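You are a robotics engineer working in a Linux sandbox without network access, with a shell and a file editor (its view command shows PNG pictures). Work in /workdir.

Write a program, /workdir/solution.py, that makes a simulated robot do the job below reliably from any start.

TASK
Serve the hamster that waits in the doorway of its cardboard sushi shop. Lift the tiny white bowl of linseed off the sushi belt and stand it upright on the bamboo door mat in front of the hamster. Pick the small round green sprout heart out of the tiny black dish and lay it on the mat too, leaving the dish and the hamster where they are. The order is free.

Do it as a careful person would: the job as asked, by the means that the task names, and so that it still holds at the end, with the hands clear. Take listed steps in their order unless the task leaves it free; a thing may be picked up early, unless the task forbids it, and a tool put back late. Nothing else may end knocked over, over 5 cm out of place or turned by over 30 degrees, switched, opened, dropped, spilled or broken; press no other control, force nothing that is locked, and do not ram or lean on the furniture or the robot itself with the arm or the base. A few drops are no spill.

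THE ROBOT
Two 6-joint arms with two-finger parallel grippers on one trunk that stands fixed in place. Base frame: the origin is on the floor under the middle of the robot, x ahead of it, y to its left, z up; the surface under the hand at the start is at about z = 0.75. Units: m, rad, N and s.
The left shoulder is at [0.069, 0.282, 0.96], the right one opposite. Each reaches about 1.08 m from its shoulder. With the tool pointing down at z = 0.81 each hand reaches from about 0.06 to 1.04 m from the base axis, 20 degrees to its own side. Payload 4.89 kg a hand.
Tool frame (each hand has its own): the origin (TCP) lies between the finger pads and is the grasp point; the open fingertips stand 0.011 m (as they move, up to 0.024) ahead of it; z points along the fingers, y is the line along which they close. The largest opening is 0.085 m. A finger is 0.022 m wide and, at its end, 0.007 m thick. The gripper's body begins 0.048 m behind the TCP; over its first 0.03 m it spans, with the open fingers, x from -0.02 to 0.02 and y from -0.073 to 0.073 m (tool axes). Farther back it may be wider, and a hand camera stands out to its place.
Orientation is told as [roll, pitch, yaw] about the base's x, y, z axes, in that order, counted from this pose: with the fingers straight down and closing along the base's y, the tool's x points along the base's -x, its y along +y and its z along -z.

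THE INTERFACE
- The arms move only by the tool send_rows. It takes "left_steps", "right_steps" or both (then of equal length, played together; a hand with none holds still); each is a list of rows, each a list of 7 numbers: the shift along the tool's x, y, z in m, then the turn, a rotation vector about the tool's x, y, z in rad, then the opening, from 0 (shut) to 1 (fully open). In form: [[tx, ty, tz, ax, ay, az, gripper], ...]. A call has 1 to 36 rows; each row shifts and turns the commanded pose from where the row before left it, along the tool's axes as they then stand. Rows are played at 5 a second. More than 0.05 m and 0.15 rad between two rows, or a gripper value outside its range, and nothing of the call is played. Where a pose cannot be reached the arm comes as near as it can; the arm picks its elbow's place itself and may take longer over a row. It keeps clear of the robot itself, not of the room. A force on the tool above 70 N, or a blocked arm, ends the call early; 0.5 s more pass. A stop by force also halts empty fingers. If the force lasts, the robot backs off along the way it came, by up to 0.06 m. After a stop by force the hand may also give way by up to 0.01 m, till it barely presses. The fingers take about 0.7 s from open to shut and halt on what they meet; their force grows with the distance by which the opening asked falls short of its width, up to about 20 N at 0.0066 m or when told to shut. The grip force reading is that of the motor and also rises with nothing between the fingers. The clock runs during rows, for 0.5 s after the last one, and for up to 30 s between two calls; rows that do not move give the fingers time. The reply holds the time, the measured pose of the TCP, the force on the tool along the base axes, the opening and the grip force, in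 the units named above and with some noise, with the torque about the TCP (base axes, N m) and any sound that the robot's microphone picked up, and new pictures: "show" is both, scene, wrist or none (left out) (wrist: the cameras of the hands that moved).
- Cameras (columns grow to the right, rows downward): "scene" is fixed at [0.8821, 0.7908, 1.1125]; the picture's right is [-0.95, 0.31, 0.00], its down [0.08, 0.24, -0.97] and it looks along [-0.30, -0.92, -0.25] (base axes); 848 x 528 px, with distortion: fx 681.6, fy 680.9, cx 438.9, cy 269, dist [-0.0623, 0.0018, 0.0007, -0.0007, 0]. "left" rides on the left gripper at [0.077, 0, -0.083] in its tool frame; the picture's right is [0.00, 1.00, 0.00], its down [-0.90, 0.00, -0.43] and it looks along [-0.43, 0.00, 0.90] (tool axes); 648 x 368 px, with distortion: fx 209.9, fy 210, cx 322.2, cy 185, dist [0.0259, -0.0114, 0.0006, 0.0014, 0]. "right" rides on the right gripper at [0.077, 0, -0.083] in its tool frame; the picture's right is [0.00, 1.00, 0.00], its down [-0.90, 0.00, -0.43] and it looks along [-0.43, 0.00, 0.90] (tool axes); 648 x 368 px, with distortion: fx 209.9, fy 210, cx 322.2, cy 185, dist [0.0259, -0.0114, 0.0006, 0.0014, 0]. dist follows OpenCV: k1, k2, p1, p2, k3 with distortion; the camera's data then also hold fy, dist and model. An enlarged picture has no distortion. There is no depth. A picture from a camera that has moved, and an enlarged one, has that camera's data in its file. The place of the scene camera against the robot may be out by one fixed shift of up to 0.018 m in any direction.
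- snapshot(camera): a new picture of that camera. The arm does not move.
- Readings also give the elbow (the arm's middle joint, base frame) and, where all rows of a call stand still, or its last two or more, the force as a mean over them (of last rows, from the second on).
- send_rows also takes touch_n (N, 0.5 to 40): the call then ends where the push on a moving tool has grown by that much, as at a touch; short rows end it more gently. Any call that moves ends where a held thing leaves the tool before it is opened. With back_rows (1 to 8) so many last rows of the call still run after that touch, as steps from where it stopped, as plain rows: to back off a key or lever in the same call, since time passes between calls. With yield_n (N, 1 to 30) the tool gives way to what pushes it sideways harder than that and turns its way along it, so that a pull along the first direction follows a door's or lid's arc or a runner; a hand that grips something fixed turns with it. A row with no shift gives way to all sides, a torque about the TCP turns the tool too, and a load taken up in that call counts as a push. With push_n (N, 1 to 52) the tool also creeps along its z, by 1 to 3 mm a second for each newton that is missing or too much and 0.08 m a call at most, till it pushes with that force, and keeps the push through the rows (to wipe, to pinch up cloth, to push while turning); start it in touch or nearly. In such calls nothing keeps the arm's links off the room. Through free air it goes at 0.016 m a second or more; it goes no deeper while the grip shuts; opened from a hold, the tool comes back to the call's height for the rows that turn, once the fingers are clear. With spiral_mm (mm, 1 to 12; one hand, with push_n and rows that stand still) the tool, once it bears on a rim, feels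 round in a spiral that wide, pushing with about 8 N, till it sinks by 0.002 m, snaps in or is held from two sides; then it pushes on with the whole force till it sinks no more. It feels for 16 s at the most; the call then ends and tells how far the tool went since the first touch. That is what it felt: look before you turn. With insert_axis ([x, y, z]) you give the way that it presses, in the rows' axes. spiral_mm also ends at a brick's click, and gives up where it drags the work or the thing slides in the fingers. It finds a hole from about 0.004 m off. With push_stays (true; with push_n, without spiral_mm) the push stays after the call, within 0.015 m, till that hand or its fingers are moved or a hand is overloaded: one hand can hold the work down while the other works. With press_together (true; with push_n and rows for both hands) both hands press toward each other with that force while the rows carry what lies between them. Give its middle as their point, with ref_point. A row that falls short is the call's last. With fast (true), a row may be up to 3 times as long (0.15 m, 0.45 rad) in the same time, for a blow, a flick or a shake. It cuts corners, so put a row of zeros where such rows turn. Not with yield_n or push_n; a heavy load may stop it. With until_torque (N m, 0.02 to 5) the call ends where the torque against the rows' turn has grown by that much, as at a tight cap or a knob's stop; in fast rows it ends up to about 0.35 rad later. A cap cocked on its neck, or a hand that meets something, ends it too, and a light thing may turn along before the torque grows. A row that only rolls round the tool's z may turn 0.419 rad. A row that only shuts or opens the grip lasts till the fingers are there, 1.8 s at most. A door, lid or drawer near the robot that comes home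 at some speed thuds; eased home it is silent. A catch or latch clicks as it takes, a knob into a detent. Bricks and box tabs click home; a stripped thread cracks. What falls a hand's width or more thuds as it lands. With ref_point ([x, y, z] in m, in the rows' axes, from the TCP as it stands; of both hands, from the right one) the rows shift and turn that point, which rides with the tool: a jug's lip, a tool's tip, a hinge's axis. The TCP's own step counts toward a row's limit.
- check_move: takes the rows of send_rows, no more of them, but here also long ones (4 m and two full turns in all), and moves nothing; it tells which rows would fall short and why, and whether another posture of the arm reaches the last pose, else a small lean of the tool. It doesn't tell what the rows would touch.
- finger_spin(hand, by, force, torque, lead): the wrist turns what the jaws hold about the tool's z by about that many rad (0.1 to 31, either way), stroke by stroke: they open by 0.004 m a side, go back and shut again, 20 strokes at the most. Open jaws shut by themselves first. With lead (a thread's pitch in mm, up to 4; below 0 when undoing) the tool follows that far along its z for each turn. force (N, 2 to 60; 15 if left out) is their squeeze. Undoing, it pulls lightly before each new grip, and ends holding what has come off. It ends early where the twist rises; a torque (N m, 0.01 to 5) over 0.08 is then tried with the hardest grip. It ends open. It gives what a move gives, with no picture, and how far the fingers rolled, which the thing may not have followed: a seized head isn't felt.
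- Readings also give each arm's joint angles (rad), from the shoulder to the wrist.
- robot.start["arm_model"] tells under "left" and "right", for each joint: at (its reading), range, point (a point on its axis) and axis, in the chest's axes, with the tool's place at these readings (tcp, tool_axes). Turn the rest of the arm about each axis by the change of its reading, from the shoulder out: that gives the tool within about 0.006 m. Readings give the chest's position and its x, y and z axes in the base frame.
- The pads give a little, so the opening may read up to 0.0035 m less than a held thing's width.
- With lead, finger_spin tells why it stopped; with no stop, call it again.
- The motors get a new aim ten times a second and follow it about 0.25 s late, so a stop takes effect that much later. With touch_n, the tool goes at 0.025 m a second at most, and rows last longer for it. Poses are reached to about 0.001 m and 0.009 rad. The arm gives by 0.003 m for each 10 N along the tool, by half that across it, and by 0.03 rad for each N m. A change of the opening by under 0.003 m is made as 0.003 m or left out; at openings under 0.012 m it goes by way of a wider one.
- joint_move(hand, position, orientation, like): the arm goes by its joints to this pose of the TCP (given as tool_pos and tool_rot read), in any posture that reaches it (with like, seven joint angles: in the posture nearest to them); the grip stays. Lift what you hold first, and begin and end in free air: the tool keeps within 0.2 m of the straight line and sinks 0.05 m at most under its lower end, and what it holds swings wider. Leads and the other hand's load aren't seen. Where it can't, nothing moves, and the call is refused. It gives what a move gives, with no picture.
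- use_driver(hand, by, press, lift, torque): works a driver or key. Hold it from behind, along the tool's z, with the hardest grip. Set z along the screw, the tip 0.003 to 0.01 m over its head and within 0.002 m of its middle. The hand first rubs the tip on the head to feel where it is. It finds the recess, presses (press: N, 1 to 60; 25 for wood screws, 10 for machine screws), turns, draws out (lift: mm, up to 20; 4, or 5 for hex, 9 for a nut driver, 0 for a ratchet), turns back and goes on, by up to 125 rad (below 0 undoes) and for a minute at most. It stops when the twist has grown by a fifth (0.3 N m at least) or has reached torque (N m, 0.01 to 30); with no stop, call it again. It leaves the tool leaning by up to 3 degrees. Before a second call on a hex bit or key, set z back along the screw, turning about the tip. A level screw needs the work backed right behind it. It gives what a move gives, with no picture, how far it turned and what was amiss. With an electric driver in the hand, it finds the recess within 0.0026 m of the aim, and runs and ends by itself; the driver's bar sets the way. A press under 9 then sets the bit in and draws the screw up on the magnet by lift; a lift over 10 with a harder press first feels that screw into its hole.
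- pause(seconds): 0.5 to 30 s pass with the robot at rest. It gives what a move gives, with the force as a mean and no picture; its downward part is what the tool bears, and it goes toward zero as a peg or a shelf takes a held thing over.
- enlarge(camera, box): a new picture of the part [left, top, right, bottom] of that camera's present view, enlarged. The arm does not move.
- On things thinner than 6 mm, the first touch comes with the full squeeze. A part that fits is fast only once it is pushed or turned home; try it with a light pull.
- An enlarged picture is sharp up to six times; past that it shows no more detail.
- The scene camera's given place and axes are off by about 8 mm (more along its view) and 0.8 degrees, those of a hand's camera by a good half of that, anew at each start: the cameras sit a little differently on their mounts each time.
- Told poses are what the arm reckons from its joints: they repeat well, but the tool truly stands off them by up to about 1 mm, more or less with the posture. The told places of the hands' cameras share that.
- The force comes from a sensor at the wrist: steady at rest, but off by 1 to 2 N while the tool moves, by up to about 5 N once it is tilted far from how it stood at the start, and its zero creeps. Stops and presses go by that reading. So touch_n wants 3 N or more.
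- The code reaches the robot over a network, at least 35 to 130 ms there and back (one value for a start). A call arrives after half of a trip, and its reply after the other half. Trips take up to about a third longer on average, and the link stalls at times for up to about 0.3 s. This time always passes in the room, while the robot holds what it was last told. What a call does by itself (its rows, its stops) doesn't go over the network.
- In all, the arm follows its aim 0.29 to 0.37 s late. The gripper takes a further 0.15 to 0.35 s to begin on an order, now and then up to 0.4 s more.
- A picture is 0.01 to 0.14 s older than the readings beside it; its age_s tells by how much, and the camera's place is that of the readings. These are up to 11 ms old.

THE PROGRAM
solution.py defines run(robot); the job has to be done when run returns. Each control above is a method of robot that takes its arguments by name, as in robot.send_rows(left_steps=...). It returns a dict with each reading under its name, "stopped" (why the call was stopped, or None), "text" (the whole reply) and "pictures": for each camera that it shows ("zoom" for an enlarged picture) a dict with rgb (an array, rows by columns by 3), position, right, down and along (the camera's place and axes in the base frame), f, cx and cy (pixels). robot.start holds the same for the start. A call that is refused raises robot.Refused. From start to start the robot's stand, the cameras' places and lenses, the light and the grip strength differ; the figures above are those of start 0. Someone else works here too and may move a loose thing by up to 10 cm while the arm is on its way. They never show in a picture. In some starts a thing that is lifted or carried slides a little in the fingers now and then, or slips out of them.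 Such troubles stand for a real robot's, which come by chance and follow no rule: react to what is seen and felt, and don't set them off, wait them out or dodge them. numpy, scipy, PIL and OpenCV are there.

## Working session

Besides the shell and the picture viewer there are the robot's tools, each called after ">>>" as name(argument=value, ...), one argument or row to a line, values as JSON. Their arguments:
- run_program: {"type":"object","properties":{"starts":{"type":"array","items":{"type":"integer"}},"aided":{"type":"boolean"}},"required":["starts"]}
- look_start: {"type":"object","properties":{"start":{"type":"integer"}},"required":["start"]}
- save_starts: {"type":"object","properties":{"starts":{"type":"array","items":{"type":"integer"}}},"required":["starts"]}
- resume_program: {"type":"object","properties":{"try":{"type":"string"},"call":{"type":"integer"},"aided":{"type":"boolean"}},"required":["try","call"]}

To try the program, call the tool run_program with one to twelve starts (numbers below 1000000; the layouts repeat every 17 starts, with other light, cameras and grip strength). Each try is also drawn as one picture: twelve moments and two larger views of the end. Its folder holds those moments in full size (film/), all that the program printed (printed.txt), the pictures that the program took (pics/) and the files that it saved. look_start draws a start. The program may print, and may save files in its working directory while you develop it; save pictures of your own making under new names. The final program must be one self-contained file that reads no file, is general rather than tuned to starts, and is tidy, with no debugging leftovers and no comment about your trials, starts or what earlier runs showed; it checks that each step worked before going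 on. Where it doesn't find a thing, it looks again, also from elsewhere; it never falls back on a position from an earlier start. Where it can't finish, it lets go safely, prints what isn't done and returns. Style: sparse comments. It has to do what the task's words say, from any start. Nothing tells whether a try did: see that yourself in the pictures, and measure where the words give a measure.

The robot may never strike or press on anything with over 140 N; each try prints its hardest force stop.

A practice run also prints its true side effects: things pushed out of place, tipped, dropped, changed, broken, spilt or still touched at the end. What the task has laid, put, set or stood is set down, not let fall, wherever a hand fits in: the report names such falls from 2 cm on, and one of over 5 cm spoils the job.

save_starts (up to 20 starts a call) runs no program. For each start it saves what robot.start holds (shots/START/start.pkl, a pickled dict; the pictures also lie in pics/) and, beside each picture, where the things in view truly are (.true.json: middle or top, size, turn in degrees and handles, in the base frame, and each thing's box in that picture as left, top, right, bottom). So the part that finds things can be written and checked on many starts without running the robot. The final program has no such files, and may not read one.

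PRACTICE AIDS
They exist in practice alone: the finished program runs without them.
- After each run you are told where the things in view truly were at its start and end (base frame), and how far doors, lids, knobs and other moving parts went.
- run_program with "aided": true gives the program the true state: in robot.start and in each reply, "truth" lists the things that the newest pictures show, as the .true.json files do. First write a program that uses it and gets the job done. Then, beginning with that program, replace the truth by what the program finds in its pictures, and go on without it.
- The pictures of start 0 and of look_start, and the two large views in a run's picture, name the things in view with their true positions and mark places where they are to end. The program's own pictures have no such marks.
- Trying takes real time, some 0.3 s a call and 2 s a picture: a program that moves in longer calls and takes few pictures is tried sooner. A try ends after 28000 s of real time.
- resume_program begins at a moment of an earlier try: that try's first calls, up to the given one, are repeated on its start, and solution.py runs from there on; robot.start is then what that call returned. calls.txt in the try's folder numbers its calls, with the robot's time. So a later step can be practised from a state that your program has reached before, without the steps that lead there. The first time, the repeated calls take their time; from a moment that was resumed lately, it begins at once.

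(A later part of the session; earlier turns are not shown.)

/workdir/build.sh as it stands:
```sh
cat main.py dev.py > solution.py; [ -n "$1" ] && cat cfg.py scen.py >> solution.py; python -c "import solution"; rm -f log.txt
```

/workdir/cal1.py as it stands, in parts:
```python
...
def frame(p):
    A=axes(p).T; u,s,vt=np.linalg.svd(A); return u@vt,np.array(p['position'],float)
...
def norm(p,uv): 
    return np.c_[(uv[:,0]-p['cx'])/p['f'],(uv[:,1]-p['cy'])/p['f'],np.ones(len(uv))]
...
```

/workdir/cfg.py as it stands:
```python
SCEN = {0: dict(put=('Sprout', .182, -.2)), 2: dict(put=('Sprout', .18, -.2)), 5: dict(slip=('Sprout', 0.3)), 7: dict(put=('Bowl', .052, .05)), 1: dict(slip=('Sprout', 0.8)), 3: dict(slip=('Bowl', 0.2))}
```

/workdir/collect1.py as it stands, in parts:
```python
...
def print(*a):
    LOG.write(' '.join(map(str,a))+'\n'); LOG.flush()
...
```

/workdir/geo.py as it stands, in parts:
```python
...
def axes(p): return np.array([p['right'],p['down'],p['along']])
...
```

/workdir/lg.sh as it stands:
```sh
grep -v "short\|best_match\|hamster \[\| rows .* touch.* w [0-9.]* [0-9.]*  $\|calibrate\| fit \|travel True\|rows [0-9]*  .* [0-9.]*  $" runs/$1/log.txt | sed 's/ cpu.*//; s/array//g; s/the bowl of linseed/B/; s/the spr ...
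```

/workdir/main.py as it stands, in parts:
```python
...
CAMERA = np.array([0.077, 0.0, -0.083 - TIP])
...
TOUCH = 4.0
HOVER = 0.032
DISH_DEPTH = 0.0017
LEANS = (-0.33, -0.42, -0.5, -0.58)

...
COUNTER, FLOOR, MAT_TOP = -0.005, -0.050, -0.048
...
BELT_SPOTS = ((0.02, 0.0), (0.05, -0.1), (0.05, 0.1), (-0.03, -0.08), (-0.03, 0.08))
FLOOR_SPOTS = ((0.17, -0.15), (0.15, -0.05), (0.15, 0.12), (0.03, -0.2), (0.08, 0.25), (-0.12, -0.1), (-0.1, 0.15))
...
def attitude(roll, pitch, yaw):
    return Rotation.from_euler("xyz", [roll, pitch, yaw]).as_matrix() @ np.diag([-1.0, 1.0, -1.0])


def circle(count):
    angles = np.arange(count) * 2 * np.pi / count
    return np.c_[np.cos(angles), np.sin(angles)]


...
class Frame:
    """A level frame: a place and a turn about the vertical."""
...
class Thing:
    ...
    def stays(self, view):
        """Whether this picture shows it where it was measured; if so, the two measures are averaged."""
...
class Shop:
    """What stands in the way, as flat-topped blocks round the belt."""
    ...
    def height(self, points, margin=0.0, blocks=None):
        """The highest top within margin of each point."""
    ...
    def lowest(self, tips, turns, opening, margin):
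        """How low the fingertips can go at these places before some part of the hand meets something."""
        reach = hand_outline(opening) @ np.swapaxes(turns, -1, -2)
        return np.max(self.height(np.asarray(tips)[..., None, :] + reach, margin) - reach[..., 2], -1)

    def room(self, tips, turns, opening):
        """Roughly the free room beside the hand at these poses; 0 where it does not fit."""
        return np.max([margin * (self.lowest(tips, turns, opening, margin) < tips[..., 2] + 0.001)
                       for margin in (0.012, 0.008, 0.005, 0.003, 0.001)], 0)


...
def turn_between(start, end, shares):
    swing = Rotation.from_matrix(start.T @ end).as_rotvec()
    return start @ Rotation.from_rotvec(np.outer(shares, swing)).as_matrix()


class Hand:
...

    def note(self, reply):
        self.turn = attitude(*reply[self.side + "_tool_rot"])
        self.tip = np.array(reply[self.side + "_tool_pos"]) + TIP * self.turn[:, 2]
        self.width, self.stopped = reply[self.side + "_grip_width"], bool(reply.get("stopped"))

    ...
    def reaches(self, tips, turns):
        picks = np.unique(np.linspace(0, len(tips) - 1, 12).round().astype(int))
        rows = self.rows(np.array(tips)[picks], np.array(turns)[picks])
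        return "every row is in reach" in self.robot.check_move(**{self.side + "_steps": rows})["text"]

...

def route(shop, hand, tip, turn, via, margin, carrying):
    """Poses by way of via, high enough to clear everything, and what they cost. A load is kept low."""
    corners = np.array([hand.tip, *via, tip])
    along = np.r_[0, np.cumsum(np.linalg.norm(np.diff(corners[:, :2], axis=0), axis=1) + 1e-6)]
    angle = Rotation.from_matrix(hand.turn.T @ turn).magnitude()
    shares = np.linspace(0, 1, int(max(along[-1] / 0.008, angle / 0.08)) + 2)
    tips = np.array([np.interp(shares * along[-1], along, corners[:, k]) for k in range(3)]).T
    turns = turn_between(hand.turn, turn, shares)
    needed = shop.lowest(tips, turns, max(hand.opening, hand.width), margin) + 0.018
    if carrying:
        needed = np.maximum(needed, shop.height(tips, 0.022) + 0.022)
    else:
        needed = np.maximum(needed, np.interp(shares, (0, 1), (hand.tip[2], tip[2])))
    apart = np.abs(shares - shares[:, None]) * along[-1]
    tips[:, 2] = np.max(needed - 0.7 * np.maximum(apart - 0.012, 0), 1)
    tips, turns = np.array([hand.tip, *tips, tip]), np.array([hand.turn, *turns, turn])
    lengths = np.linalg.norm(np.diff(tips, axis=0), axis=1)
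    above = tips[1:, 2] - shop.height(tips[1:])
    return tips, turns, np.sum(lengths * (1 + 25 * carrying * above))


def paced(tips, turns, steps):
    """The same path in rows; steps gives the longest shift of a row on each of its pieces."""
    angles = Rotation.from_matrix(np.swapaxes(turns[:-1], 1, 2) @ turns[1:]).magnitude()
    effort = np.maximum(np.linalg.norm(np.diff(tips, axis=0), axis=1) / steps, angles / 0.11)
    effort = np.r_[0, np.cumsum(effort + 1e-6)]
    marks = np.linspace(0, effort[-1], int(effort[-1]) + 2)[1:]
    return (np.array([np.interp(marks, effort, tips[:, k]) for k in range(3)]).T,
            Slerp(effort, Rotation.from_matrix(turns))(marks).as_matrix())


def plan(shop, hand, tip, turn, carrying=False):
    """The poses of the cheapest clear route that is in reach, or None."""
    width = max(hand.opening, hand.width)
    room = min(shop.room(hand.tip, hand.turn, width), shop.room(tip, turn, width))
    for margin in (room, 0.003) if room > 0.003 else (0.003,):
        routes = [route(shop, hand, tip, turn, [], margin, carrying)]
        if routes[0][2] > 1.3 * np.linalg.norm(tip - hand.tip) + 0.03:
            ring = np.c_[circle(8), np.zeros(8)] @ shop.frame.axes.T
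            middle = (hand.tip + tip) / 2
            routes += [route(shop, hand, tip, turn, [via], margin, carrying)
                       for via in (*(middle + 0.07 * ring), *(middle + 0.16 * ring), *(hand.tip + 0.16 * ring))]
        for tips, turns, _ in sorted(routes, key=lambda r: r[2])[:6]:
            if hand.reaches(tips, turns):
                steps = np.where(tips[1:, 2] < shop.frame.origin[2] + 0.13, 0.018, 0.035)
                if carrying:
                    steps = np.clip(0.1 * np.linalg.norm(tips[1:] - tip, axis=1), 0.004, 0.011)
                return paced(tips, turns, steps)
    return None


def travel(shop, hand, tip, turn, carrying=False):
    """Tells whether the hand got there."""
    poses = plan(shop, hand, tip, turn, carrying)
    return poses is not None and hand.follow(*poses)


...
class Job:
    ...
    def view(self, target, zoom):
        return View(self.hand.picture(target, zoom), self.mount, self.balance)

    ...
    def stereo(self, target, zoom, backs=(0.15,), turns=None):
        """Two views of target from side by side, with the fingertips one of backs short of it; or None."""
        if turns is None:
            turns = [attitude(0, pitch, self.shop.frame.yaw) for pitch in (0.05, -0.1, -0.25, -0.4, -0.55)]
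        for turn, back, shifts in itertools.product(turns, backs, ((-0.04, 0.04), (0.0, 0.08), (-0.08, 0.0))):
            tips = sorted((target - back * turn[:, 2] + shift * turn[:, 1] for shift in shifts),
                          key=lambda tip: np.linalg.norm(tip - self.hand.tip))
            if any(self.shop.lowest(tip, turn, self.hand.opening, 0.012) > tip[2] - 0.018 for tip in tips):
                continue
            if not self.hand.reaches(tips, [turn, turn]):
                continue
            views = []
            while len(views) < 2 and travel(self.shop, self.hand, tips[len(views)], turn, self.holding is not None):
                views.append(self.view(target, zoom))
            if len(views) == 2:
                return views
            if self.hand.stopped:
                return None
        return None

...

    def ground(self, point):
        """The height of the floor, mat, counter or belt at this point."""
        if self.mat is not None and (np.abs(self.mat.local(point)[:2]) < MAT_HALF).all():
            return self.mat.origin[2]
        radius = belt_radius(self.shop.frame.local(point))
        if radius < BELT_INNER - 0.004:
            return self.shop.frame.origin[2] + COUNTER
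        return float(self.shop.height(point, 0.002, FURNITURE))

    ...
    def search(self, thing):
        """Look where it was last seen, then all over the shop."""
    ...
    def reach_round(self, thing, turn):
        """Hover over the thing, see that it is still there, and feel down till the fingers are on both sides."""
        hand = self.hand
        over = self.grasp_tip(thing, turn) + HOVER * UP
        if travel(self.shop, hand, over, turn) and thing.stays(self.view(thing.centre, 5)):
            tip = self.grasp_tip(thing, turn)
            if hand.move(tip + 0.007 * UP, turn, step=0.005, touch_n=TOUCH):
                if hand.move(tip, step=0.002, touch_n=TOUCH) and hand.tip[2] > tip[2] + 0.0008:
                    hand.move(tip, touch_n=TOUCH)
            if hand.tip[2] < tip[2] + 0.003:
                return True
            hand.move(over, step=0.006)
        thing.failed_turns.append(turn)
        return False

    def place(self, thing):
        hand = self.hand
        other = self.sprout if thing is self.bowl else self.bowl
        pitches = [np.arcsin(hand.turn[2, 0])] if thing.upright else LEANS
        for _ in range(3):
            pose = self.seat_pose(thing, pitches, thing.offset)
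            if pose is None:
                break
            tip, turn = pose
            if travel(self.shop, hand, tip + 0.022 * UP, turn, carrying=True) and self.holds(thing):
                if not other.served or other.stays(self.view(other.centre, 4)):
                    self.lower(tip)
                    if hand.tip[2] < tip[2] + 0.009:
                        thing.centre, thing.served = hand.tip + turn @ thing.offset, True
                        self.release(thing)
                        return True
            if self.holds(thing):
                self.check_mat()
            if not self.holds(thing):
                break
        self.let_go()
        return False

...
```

```bash
cd /workdir && for s in 0 2; do echo == $s; sh lg.sh 015_start$s 170 | sed -n '/pick S/,$p'; done;  sh lg.sh 015_start7 170 | sed -n '/STAGED/,$p'
```

```text
== 0
 121.1 pick S True offset [ 0.3 0.6 -1.9]
 121.1 STAGED PUT (([931.5, -48.1, 762.9]), [0.0, -0.42, -0.62])
 131.8 rows 7 touch [923.3 -42.7 786.1] F [-0.2, -0.2, 0.4] w 0.0112 12.3 stopped in row 7 (left hand): the force on the tool changed by as much as was asked; the command
 133.1 TRUTH sprout heart [933. -51. 764.] moved [ 2. -2. -1.] tilt 0
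 143.9 sight B True [919.8 16.8 765.4] err [-1.2 0.8 0.4] served True
 143.9 sight S True [931.8 -49.6 764.4] err [-1.2 1.4 0.4] served False
 150.5 sight S True [935.9 -51.4 764.4] err [ 2.9 -0.4 0.4] served False
 150.5 grasp_turn None
 150.5 pick S False offset [ 0.3 0.6 -1.9]
 156.6 sight S False [935.9 -51.4 764.4] err [ 2.9 -0.4 0.4] served False
 163.5 sight S True [931.9 -50.1 764.4] err [-1.1 0.9 0.4] served False
 163.5 grasp_turn (([937. , -53.7, 763.9]), [0.0, -0.42, -0.62])
 171.0 sight S True [934.1 -50.8 764.4] err [1.1 0.2 0.4] served False
 171.0 grasp_turn None
 171.0 pick S False offset [ 0.3 0.6 -1.9]
 178.1 sight S True [931.7 -49.5 764.4] err [-1.3 1.5 0.4] served False
 178.1 grasp_turn (([936.7, -53.1, 763.9]), [0.0, -0.42, -0.62])
 185.6 sight S True [933.2 -50.6 764.4] err [0.2 0.4 0.4] served False
 185.6 grasp_turn None
 185.6 pick S False offset [ 0.3 0.6 -1.9]
 193.3 sight S True [932.5 -49.9 764.4] err [-0.5 1.1 0.4] served False
 193.3 grasp_turn (([937.5, -53.5, 763.9]), [0.0, -0.42, -0.62])
 200.8 sight S True [932.3 -49.8 764.4] err [-0.7 1.2 0.4] served False
 200.8 grasp_turn (([937.4, -53.4, 763.9]), [0.0, -0.42, -0.62])
 214.7 pick S True offset [ 5.8 -0.6 -2.6]
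 214.7 seat_pose (([921.8, -38.1, 763.9]), [0.0, -0.33, -0.5])
 233.9 rows 6 touch [914.9 -34.2 788.5] F [0.0, -0.4, -0.3] w 0.0108 10.9 stopped in row 6 (left hand): the force on the tool changed by as much as was asked; the command
 237.2 place S True [916.2 -35.5 765.9] err [-0.8 0.5 1.9]
 246.2 sight B True [920.1 17.4 765.4] err [-1.9 1.4 0.4] served True
 246.2 sight S True [916.7 -35.7 764.4] err [-0.3 0.3 0.4] served True
 246.2 END [(True, 1), (True, 5)] {'mini bowl': (([922., 16., 765.]), 0), 'sprout heart': (([917., -36., 764.]), 0), 'black mini dish': (([808., 10., 804.]), 0)
== 2
 120.5 pick S True offset [-0.1 0. -1.5]
 120.5 STAGED PUT (([980.4, 0.7, 763.7]), [0.0, -0.42, -0.62])
 130.6 rows 6 touch [971.8 6.4 787.2] F [-0.6, 0.2, 0.4] w 0.0113 18.9 stopped in row 6 (left hand): the force on the tool changed by as much as was asked; the commanded 
 131.9 TRUTH sprout heart [983. -2. 764.] moved [ 3. -2. -1.] tilt 0
 141.6 sight B True [969.5 66. 766.1] err [-0.5 0. 1.1] served True
 141.6 sight S True [982.8 -2.1 765.1] err [-0.2 -0.1 1.1] served False
 148.1 sight S True [984.9 -2.8 765.1] err [ 1.9 -0.8 1.1] served False
 148.1 grasp_turn None
 148.1 pick S False offset [-0.1 0. -1.5]
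 153.8 sight S True [983.6 -1.8 765.1] err [0.6 0.2 1.1] served False
 153.8 grasp_turn (([989.1, -5.8, 765.4]), [0.0, -0.5, -0.62])
 161.0 sight S False [983.6 -1.8 765.1] err [0.6 0.2 1.1] served False
 161.0 grasp_turn (([989.1, -5.8, 765.4]), [0.0, -0.5, -0.62])
 173.8 pick S True offset [ 5.2 -0.5 -2.7]
 173.8 seat_pose (([972.8, 20. , 764.2]), [0.0, -0.33, -0.25])
 184.3 place S True [967.1 20.2 765.5] err [ 1.1 -0.8 1.5]
 184.3 travel False (([941.9, 34. , 923.8]), [0.0, -0.25, 0.0])
 184.3 travel False (([934.5, 34. , 952.9]), [0.0, -0.25, 0.0])
 192.5 sight B True [969.9 66.1 766.1] err [-1.1 0.1 1.1] served True
 192.5 sight S True [966.4 21.7 765.1] err [0.4 0.7 1.1] served True
 192.5 END [(True, 1), (True, 3)] {'mini bowl': (([971., 66., 765.]), 0), 'sprout heart': (([966., 21., 764.]), 0), 'black mini dish': (([858., 60., 804.]), 0)
 65.8 STAGED PUT (([801.5, 252.9, 811.8]), [0.0, -0.33, 0.0])
 78.6 rows 7 touch [793.7 252.5 835.9] F [0.4, -0.9, 0.2] w 0.0244 20.5 stopped in row 7 (left hand): the force on the tool changed by as much as was asked; the commanded
 80.2 TRUTH mini bowl [802. 255. 813.] moved [ 1. 1. -3.] tilt 0
 97.6 sight B True [801.6 255.9 812.9] err [-0.4 0.9 -0.1] served False
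 97.6 seat_pose (([922.6, 66.5, 764.9]), [-0.0, -0.33, -0.24])
 97.6 grasp_turn (([801.9, 255.9, 811.9]), [0.0, -0.33, 0.01])
 104.8 sight B False [801.6 255.9 812.9] err [-0.4 0.9 -0.1] served False
 104.8 seat_pose (([922.6, 66.5, 764.9]), [-0.0, -0.33, -0.24])
 104.8 grasp_turn (([801.9, 255.9, 811.9]), [0.0, -0.33, 0.01])
 108.5 reach_round False
 108.5 pick B False offset [-0.3 0.6 -1. ]
 114.8 sight B True [801.3 255.4 812.9] err [-0.7 0.4 -0.1] served False
 114.8 seat_pose (([922.6, 66.5, 764.9]), [-0.0, -0.33, -0.24])
 114.8 grasp_turn (([801.6, 255.4, 811.9]), [0.0, -0.33, 0.01])
 122.0 sight B False [801.3 255.4 812.9] err [-0.7 0.4 -0.1] served False
 122.0 seat_pose (([922.6, 66.5, 764.9]), [-0.0, -0.33, -0.24])
 122.0 grasp_turn (([801.6, 255.4, 811.9]), [0.0, -0.33, 0.01])
 125.7 reach_round False
 125.7 pick B False offset [-0.3 0.6 -1. ]
 131.9 sight B True [801.8 255.5 812.9] err [-0.2 0.5 -0.1] served False
 131.9 seat_pose (([922.6, 66.5, 764.9]), [-0.0, -0.33, -0.24])
 131.9 grasp_turn (([802.1, 255.5, 811.9]), [0.0, -0.33, 0.01])
 139.2 sight B False [801.8 255.5 812.9] err [-0.2 0.5 -0.1] served False
 139.2 seat_pose (([922.6, 66.5, 764.9]), [-0.0, -0.33, -0.24])
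 139.2 grasp_turn (([802.1, 255.5, 811.9]), [0.0, -0.33, 0.01])
 142.9 reach_round False
 142.9 pick B False offset [-0.3 0.6 -1. ]
 149.1 sight B True [801.5 255.4 812.9] err [-0.5 0.4 -0.1] served False
 149.1 seat_pose (([922.6, 66.5, 764.9]), [-0.0, -0.33, -0.24])
 149.1 grasp_turn (([801.8, 255.4, 811.9]), [0.0, -0.33, 0.01])
 156.4 sight B False [801.5 255.4 812.9] err [-0.5 0.4 -0.1] served False
 156.4 seat_pose (([922.6, 66.5, 764.9]), [-0.0, -0.33, -0.24])
 156.4 grasp_turn (([801.8, 255.4, 811.9]), [0.0, -0.33, 0.01])
 160.0 reach_round False
 160.0 pick B False offset [-0.3 0.6 -1. ]
 166.4 sight B True [801.7 255.3 812.9] err [-0.3 0.3 -0.1] served False
 166.4 seat_pose (([922.6, 66.5, 764.9]), [-0.0, -0.33, -0.24])
 166.4 grasp_turn (([802. , 255.3, 811.9]), [0.0, -0.33, 0.01])
 173.6 sight B False [801.7 255.3 812.9] err [-0.3 0.3 -0.1] served False
 173.6 seat_pose (([922.6, 66.5, 764.9]), [-0.0, -0.33, -0.24])
 173.6 grasp_turn (([802. , 255.3, 811.9]), [0.0, -0.33, 0.01])
 177.3 reach_round False
 177.3 pick B False offset [-0.3 0.6 -1. ]
 183.5 sight S True [807. 61.1 808.9] err [-1. 2.1 -0.1] served False
 183.5 grasp_turn (([807.1, 61.1, 807.2]), [-0.0, -0.05, -0.12])
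 190.3 sight S True [807.5 60.1 808.9] err [-0.5 1.1 -0.1] served False
 190.3 grasp_turn (([807.6, 60.1, 807.2]), [-0.0, -0.05, -0.12])
 201.7 pick S True offset [ 0.4 -0.3 -2.2]
 201.7 seat_pose (([919.1, 25.5, 761.9]), [-0.0, -0.33, -0.24])
 214.6 place S True [918.1 25.9 763.8] err [-2.9 -0.1 -0.2]
 222.7 sight S True [921.2 26.3 763.9] err [ 0.2 0.3 -0.1] served True
 222.7 END [(False, 6), (True, 1)] {'mini bowl': (([802., 255., 813.]), 0), 'sprout heart': (([921., 26., 764.]), 0), 'black mini dish': (([810., 61., 804.]), 0)
```

```bash
cd /workdir && python - <<'E'
s=open('main.py').read()
def rep(a,b):
    global s
    assert s.count(a)==1,(s.count(a),a)
    s=s.replace(a,b)
a=s.index('def route('); b=s.index('def paced(')
s=s[:a]+'''def route(shop, hand, tip, turn, via, margin, end_rooms, carrying):
    """Poses by way of via, high enough to clear everything, and what they cost. A load is kept low."""
    corners = np.array([hand.tip, *via, tip])
    along = np.r_[0, np.cumsum(np.linalg.norm(np.diff(corners[:, :2], axis=0), axis=1) + 1e-6)]
    angle = Rotation.from_matrix(hand.turn.T @ turn).magnitude()
    shares = np.linspace(0, 1, int(max(along[-1] / 0.008, angle / 0.08)) + 2)
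    gone = shares * along[-1]
    tips = np.array([np.interp(gone, along, corners[:, k]) for k in range(3)]).T
    turns = turn_between(hand.turn, turn, shares)
    margins = np.minimum(margin, np.minimum(end_rooms[0] + 0.1 * gone, end_rooms[1] + 0.1 * gone[::-1]))
    needed = shop.lowest(tips, turns, hand.span, margins[:, None]) + 0.018
    if carrying:
        needed = np.maximum(needed, shop.height(tips, LOAD_RADIUS + margins) + 0.022)
    else:
        needed = np.maximum(needed, np.interp(shares, (0, 1), (hand.tip[2], tip[2])))
    tips[:, 2] = np.max(needed - 0.7 * np.maximum(np.abs(gone - gone[:, None]) - 0.012, 0), 1)
    tips, turns = np.array([hand.tip, *tips, tip]), np.array([hand.turn, *turns, turn])
    lengths = np.linalg.norm(np.diff(tips, axis=0), axis=1)
    above = tips[1:, 2] - shop.height(tips[1:])
    return np.sum(lengths * (1 + 25 * carrying * above)), tips, turns


'''+s[b:]
a=s.index('def plan('); b=s.index('def travel(')
s=s[:a]+'''def plan(shop, hand, tip, turn, carrying=False):
    """The poses of the cheapest clear route that is in reach, or None. Narrow margins cost extra."""
    end_rooms = shop.room(np.array([hand.tip, tip]), np.array([hand.turn, turn]), hand.span)
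    ring, middle = np.c_[circle(8), np.zeros(8)] @ shop.frame.axes.T, (hand.tip + tip) / 2
    vias = [[]] + [[via] for via in (*(middle + 0.07 * ring), *(middle + 0.16 * ring), *(hand.tip + 0.16 * ring))]
    routes = []
    for margin, dearer in ((0.012, 1.0), (0.005, 1.3), (0.001, 2.0)):
        for via in vias:
            cost, tips, turns = route(shop, hand, tip, turn, via, margin, end_rooms, carrying)
            routes.append((dearer * cost, tips, turns))
            if cost < 1.3 * np.linalg.norm(tip - hand.tip) + 0.03:
                break
    for _, tips, turns in sorted(routes, key=lambda r: r[0])[:10]:
        if hand.reaches(tips, turns):
            steps = np.where(tips[1:, 2] < shop.frame.origin[2] + 0.13, 0.018, 0.035)
            if carrying:
                steps = np.clip(0.1 * np.linalg.norm(tips[1:] - tip, axis=1), 0.004, 0.011)
            return paced(tips, turns, steps)
    return None


'''+s[b:]
rep('''    def note(self, reply):''','''    @property
    def span(self):
        return max(self.opening, self.width)

    def note(self, reply):''')
rep("HOVER = 0.032\n","HOVER = 0.032\nLOAD_RADIUS = 0.014\n")
rep('''    def room(self, tips''','''    def sees(self, tip, turn, point):
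        """Whether nothing stands between the hand's camera and the point."""
        line = np.linspace(point, tip + turn @ CAMERA, 60)
        line = line[np.linalg.norm(line - point, axis=1) > 0.02]
        return bool(np.all(line[:, 2] > self.height(line, 0.002)))

    def room(self, tips''')
rep('''            if not self.hand.reaches(tips, [turn, turn]):
                continue
''','''            if not all(self.shop.sees(tip, turn, target) for tip in tips) or not self.hand.reaches(tips, [turn, turn]):
                continue
''')
rep('''        if travel(self.shop, hand, over, turn) and thing.stays(self.view(thing.centre, 5)):''','''        if travel(self.shop, hand, over, turn) and not self.has_moved(thing, 5):''')
rep('''                if not other.served or other.stays(self.view(other.centre, 4)):''','''                if not (other.served and self.has_moved(other, 4)):''')
rep('''    def ground(self, point):''','''    def has_moved(self, thing, zoom):
        """Whether the thing has left its place, as far as the camera can see that from here."""
        in_sight = self.shop.sees(self.hand.tip, self.hand.turn, thing.centre)
        return in_sight and not thing.stays(self.view(thing.centre, zoom))

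    def ground(self, point):''')
open('main.py','w').write(s)
E
python - <<'E'
import sys; sys.path.insert(0,'/workdir')
from main import *
shop=Shop(Frame([0,0,0.]))
T=[attitude(0,p,0) for p in (0.05, -0.1, -0.25, -0.4, -0.55)]
for x,y in BELT_SPOTS+FLOOR_SPOTS:
    t=np.array([x,y,0. if (x,y) in BELT_SPOTS else FLOOR]); n=[]
    for turn,back,sh in itertools.product(T,(.15,.19),((-0.04, 0.04), (0.0, 0.08), (-0.08, 0.0))):
        tips=[t-back*turn[:,2]+s*turn[:,1] for s in sh]
        if any(shop.lowest(tip,turn,.085,.012)>tip[2]-.018 for tip in tips): n.append('x')
        else: n.append('+' if all(shop.sees(tip,turn,t) for tip in tips) else 'o')
    print((x,y),''.join(n))
E
```

```text
(0.02, 0.0) oooooooooooooooooooooooooooooo
(0.05, -0.1) ++++++++++++oo+oo+oo+oo+oo+oo+
(0.05, 0.1) ++++++++++++o+oo+oo+oo+oo+oo+o
(-0.03, -0.08) ++++++++++++++++++++++++++++++
(-0.03, 0.08) ++++++++++++++++++++++++++++++
(0.17, -0.15) xxxx+xx+xx+xx+xx+xx+xx+xx+xx+x
(0.15, -0.05) ++++++++++++ooo+++oooooooooooo
(0.15, 0.12) ++++++++++++++++++++++++++o+++
(0.03, -0.2) xxxxxxxxxxxxxxxxxxxxxxxxxxxxxx
(0.08, 0.25) +x++x++x++x++x++x++x++x++x++x+
(-0.12, -0.1) ++x+++x+xx+xx+xx+xx+xx+xx+x++x
(-0.1, 0.15) ++++++++++++++++++++++++++++++
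```

```bash
cd /workdir && python - <<'E'
s=open('main.py').read()
def rep(a,b):
    global s
    assert s.count(a)==1,(s.count(a),a)
    s=s.replace(a,b)
a=s.index('        for turn, back, shifts in itertools.product(turns, backs'); b=s.index('            views = []\n            while len(views) < 2')
s=s[:a]+'''        options = [(turn, [target - back * turn[:, 2] + shift * turn[:, 1] for shift in shifts])
                   for turn in turns for back in backs for shifts in ((-0.04, 0.04), (0.0, 0.08), (-0.08, 0.0))]
        options.sort(key=lambda option: not all(self.shop.sees(tip, option[0], target) for tip in option[1]))
        for turn, tips in options:
            tips.sort(key=lambda tip: np.linalg.norm(tip - self.hand.tip))
            if any(self.shop.lowest(tip, turn, self.hand.span, 0.012) > tip[2] - 0.018 for tip in tips):
                continue
            if not self.hand.reaches(tips, [turn, turn]):
                continue
'''+s[b:]
rep("(0.03, -0.2)","(0.03, -0.175)")
open('main.py','w').write(s)
E
echo "SCEN = {0: dict(put=('Sprout', .178, -.2)), 7: dict(put=('Bowl', .052, .05)), 1: dict(slip=('Sprout', 0.7)), 3: dict(slip=('Bowl', 0.2))}" > cfg.py; sh build.sh s
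```

```text
(no output)
```

>>> run_program(
  starts=[7],
  aided=true,
)

```text
start 7: the program ran to its end; ended at 187 s after 214 calls; force stops 0; side effects: none; picture: runs/016_start7/film.png
truly, at the start (base frame, m): mini bowl middle [0.739, 0.338, 0.813], turned -90.0 degrees; bamboo door mat top [0.92, 0.034, 0.758], turned -90.0 degrees; sprout heart middle [0.808, 0.059, 0.809], turned -90.0 degrees; direction lever middle [0.604, -0.19, 0.814], turned to -24.0 degrees (shut -24.0, open 24.0); speed dial middle [0.612, -0.137, 0.802], turned to 0.0 degrees (shut -120.0, open 120.0); lap reset button middle [0.664, -0.216, 0.814], slid to -0.0 (shut 0.0, open 0.002); belt switch middle [0.612, -0.082, 0.798], turned to -11.0 degrees (shut -11.0, open 11.0); dusting brush middle [0.78, -0.148, 0.831], turned -91.0 degrees; carrot cube middle [0.584, 0.447, 0.765], turned -93.0 degrees; mini sushi roll middle [0.612, 0.469, 0.765], turned -114.0 degrees; mini sushi roll middle [0.583, 0.482, 0.765], turned -69.0 degrees; carrot cube middle [0.612, 0.44, 0.765], turned -109.0 degrees; lantern switch middle [0.612, -0.23, 0.798], turned to -11.0 degrees (shut -11.0, open 11.0); broccoli floret middle [0.637, 0.445, 0.766], turned -98.0 degrees; egg mini sushi middle [0.613, 0.501, 0.765], turned -96.0 degrees; egg mini sushi middle [0.583, 0.514, 0.765], turned -105.0 degrees
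truly, at the end (base frame, m): mini bowl middle [0.921, 0.067, 0.765], turned -85.0 degrees; bamboo door mat top [0.92, 0.034, 0.758], turned -90.0 degrees; sprout heart middle [0.92, 0.017, 0.764], turned -112.0 degrees; bamboo blind middle [0.962, 0.039, 0.845], turned to -0.0 degrees (shut 0.0, open 185.0); black mini dish middle [0.808, 0.06, 0.804], turned -90.0 degrees; red mini plate middle [0.796, 0.105, 0.808], turned -84.0 degrees; cardboard mini stool middle [0.862, 0.148, 0.773], turned -65.0 degrees; hamster figure middle [0.984, 0.049, 0.779], turned -90.0 degrees; bamboo door mat middle [0.935, 0.034, 0.757], turned -90.0 degrees; mini gourd ornament middle [0.745, 0.14, 0.819], turned -90.0 degrees; cress sprig middle [0.806, 0.213, 0.807], turned -25.0 degrees; mini pagoda ornament middle [0.744, 0.169, 0.82], turned -95.0 degrees; mini bonsai ornament middle [0.748, 0.197, 0.818], turned -96.0 degrees; red mini plate middle [0.697, 0.121, 0.808], turned -82.0 degrees; mini cask ornament middle [0.745, 0.226, 0.815], turned -102.0 degrees; white mini plate middle [0.698, 0.185, 0.808], turned -90.0 degrees
truly, parts that move: direction lever turns from -24 (shut) to 24 (open) degrees: -24 at the start, -24 to -24 on the way, -24 at the end; speed dial turns from -120 (shut) to 120 (open) degrees: 0 at the start, 0 to 0 on the way, 0 at the end; lap reset button slides from 0 (shut) to 2 (open) mm: -0 at the start, -0 to -0 on the way, -0 at the end; belt switch turns from -11 (shut) to 11 (open) degrees: -11 at the start, -11 to -11 on the way, -11 at the end; lantern switch turns from -11 (shut) to 11 (open) degrees: -11 at the start, -11 to -11 on the way, -11 at the end; bamboo blind turns from 0 (shut) to 185 (open) degrees: -0 at the start,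 -0 to -0 on the way, -0 at the end
Done: the bowl of linseed is on the mat.
Done: the sprout heart is on the mat.
```

```bash
cd /workdir && sh lg.sh 016_start7 170 | sed -n '/STAGED/,$p'
```

```text
 65.5 STAGED PUT (([801.7, 253.4, 811.9]), [0.0, -0.33, 0.0])
 78.0 rows 7 touch [793.4 254. 837.8] F [-0.3, 0.1, -0.7] w 0.0244 21.3 stopped in row 6 (left hand): the force on the tool changed by as much as was asked; the commanded
 79.6 TRUTH mini bowl [801. 255. 813.] moved [ 1. 1. -3.] tilt 0
 96.9 sight B True [801. 256. 812.5] err [-0. 1. -0.5] served False
 96.9 seat_pose (([921.6, 67. , 764.5]), [-0.0, -0.33, -0.24])
 96.9 grasp_turn (([801.3, 256. , 811.6]), [0.0, -0.33, 0.01])
 104.1 sight B False [801. 256. 812.5] err [-0. 1. -0.5] served False
 104.1 seat_pose (([921.6, 67. , 764.5]), [-0.0, -0.33, -0.24])
 104.1 grasp_turn (([801.3, 256. , 811.6]), [0.0, -0.33, 0.01])
 110.4 rows 4 touch [793.8 256.5 835.9] F [1.4, 0.0, -0.5] w 0.0384 0.0 stopped in row 4 (left hand): the force on the tool changed by as much as was asked; the commanded
 114.8 pick B True offset [ 0.9 -0.1 -0.1]
 114.8 seat_pose (([922.5, 66.9, 764.7]), [0.0, -0.33, -0.24])
 131.5 place B True [921.3 67.3 764.1] err [ 0.3 0.3 -0.9]
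 139.3 sight B True [920.8 68.1 764.5] err [-0.2 1.1 -0.5] served True
 145.7 sight S True [807.2 60.5 808.5] err [-0.8 1.5 -0.5] served False
 145.7 grasp_turn (([807.3, 60.5, 806.8]), [-0.0, -0.05, -0.12])
 152.9 sight S True [807.8 60.1 808.5] err [-0.2 1.1 -0.5] served False
 152.9 grasp_turn (([807.8, 60.1, 806.8]), [-0.0, -0.05, -0.12])
 164.4 pick S True offset [ 0.1 -0.3 -1.2]
 164.4 seat_pose (([917.4, 18. , 762.4]), [-0.0, -0.33, -0.49])
 177.1 TRUTH sprout heart [920. 17. 764.] moved [ 3. -1. -1.] tilt 0
 178.8 place S True [916.5 17.3 764.5] err [-3.5 0.3 0.5]
 187.3 sight B True [921.3 68.2 764.5] err [ 0.3 1.2 -0.5] served True
 187.3 sight S True [920.5 17.3 763.5] err [ 0.5 0.3 -0.5] served True
 187.3 END [(True, 2), (True, 1)] {'mini bowl': (([921., 67., 765.]), 0), 'sprout heart': (([920., 17., 764.]), 0), 'black mini dish': (([808., 60., 804.]), 0)
```

```bash
cd /workdir
cp main.py main_v2.py; sh build.sh
cat > summ.py <<'E'
import sys,glob,re
for r in sorted(glob.glob(f'runs/{sys.argv[1]}_*'),key=lambda r:int(r.split('start')[1])):
    L=open(r+'/log.txt').read().splitlines()
    ev=[]
    for l in L:
        if 'left the tool' in l: ev.append(l[:6].strip()+':slip')
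        m=re.search(r'TRUTH (.*?) \[.*moved \[(.*?)\] tilt (\S+)',l)
        if m and max(abs(float(x)) for x in m[2].split())>5: ev.append(f'{l[:6].strip()}:{m[1]} moved {m[2]} t{m[3]}')
        if re.search(r'(pick|place) .* False',l): ev.append(l[:6].strip()+':'+l[7:30]+' F')
        if 'Traceback' in l: ev.append('CRASH')
    print(r[5:],L[-1][:6],re.search(r'END (\[.*?\])',L[-1])[1],ev)
E
```

```text
(no output)
```

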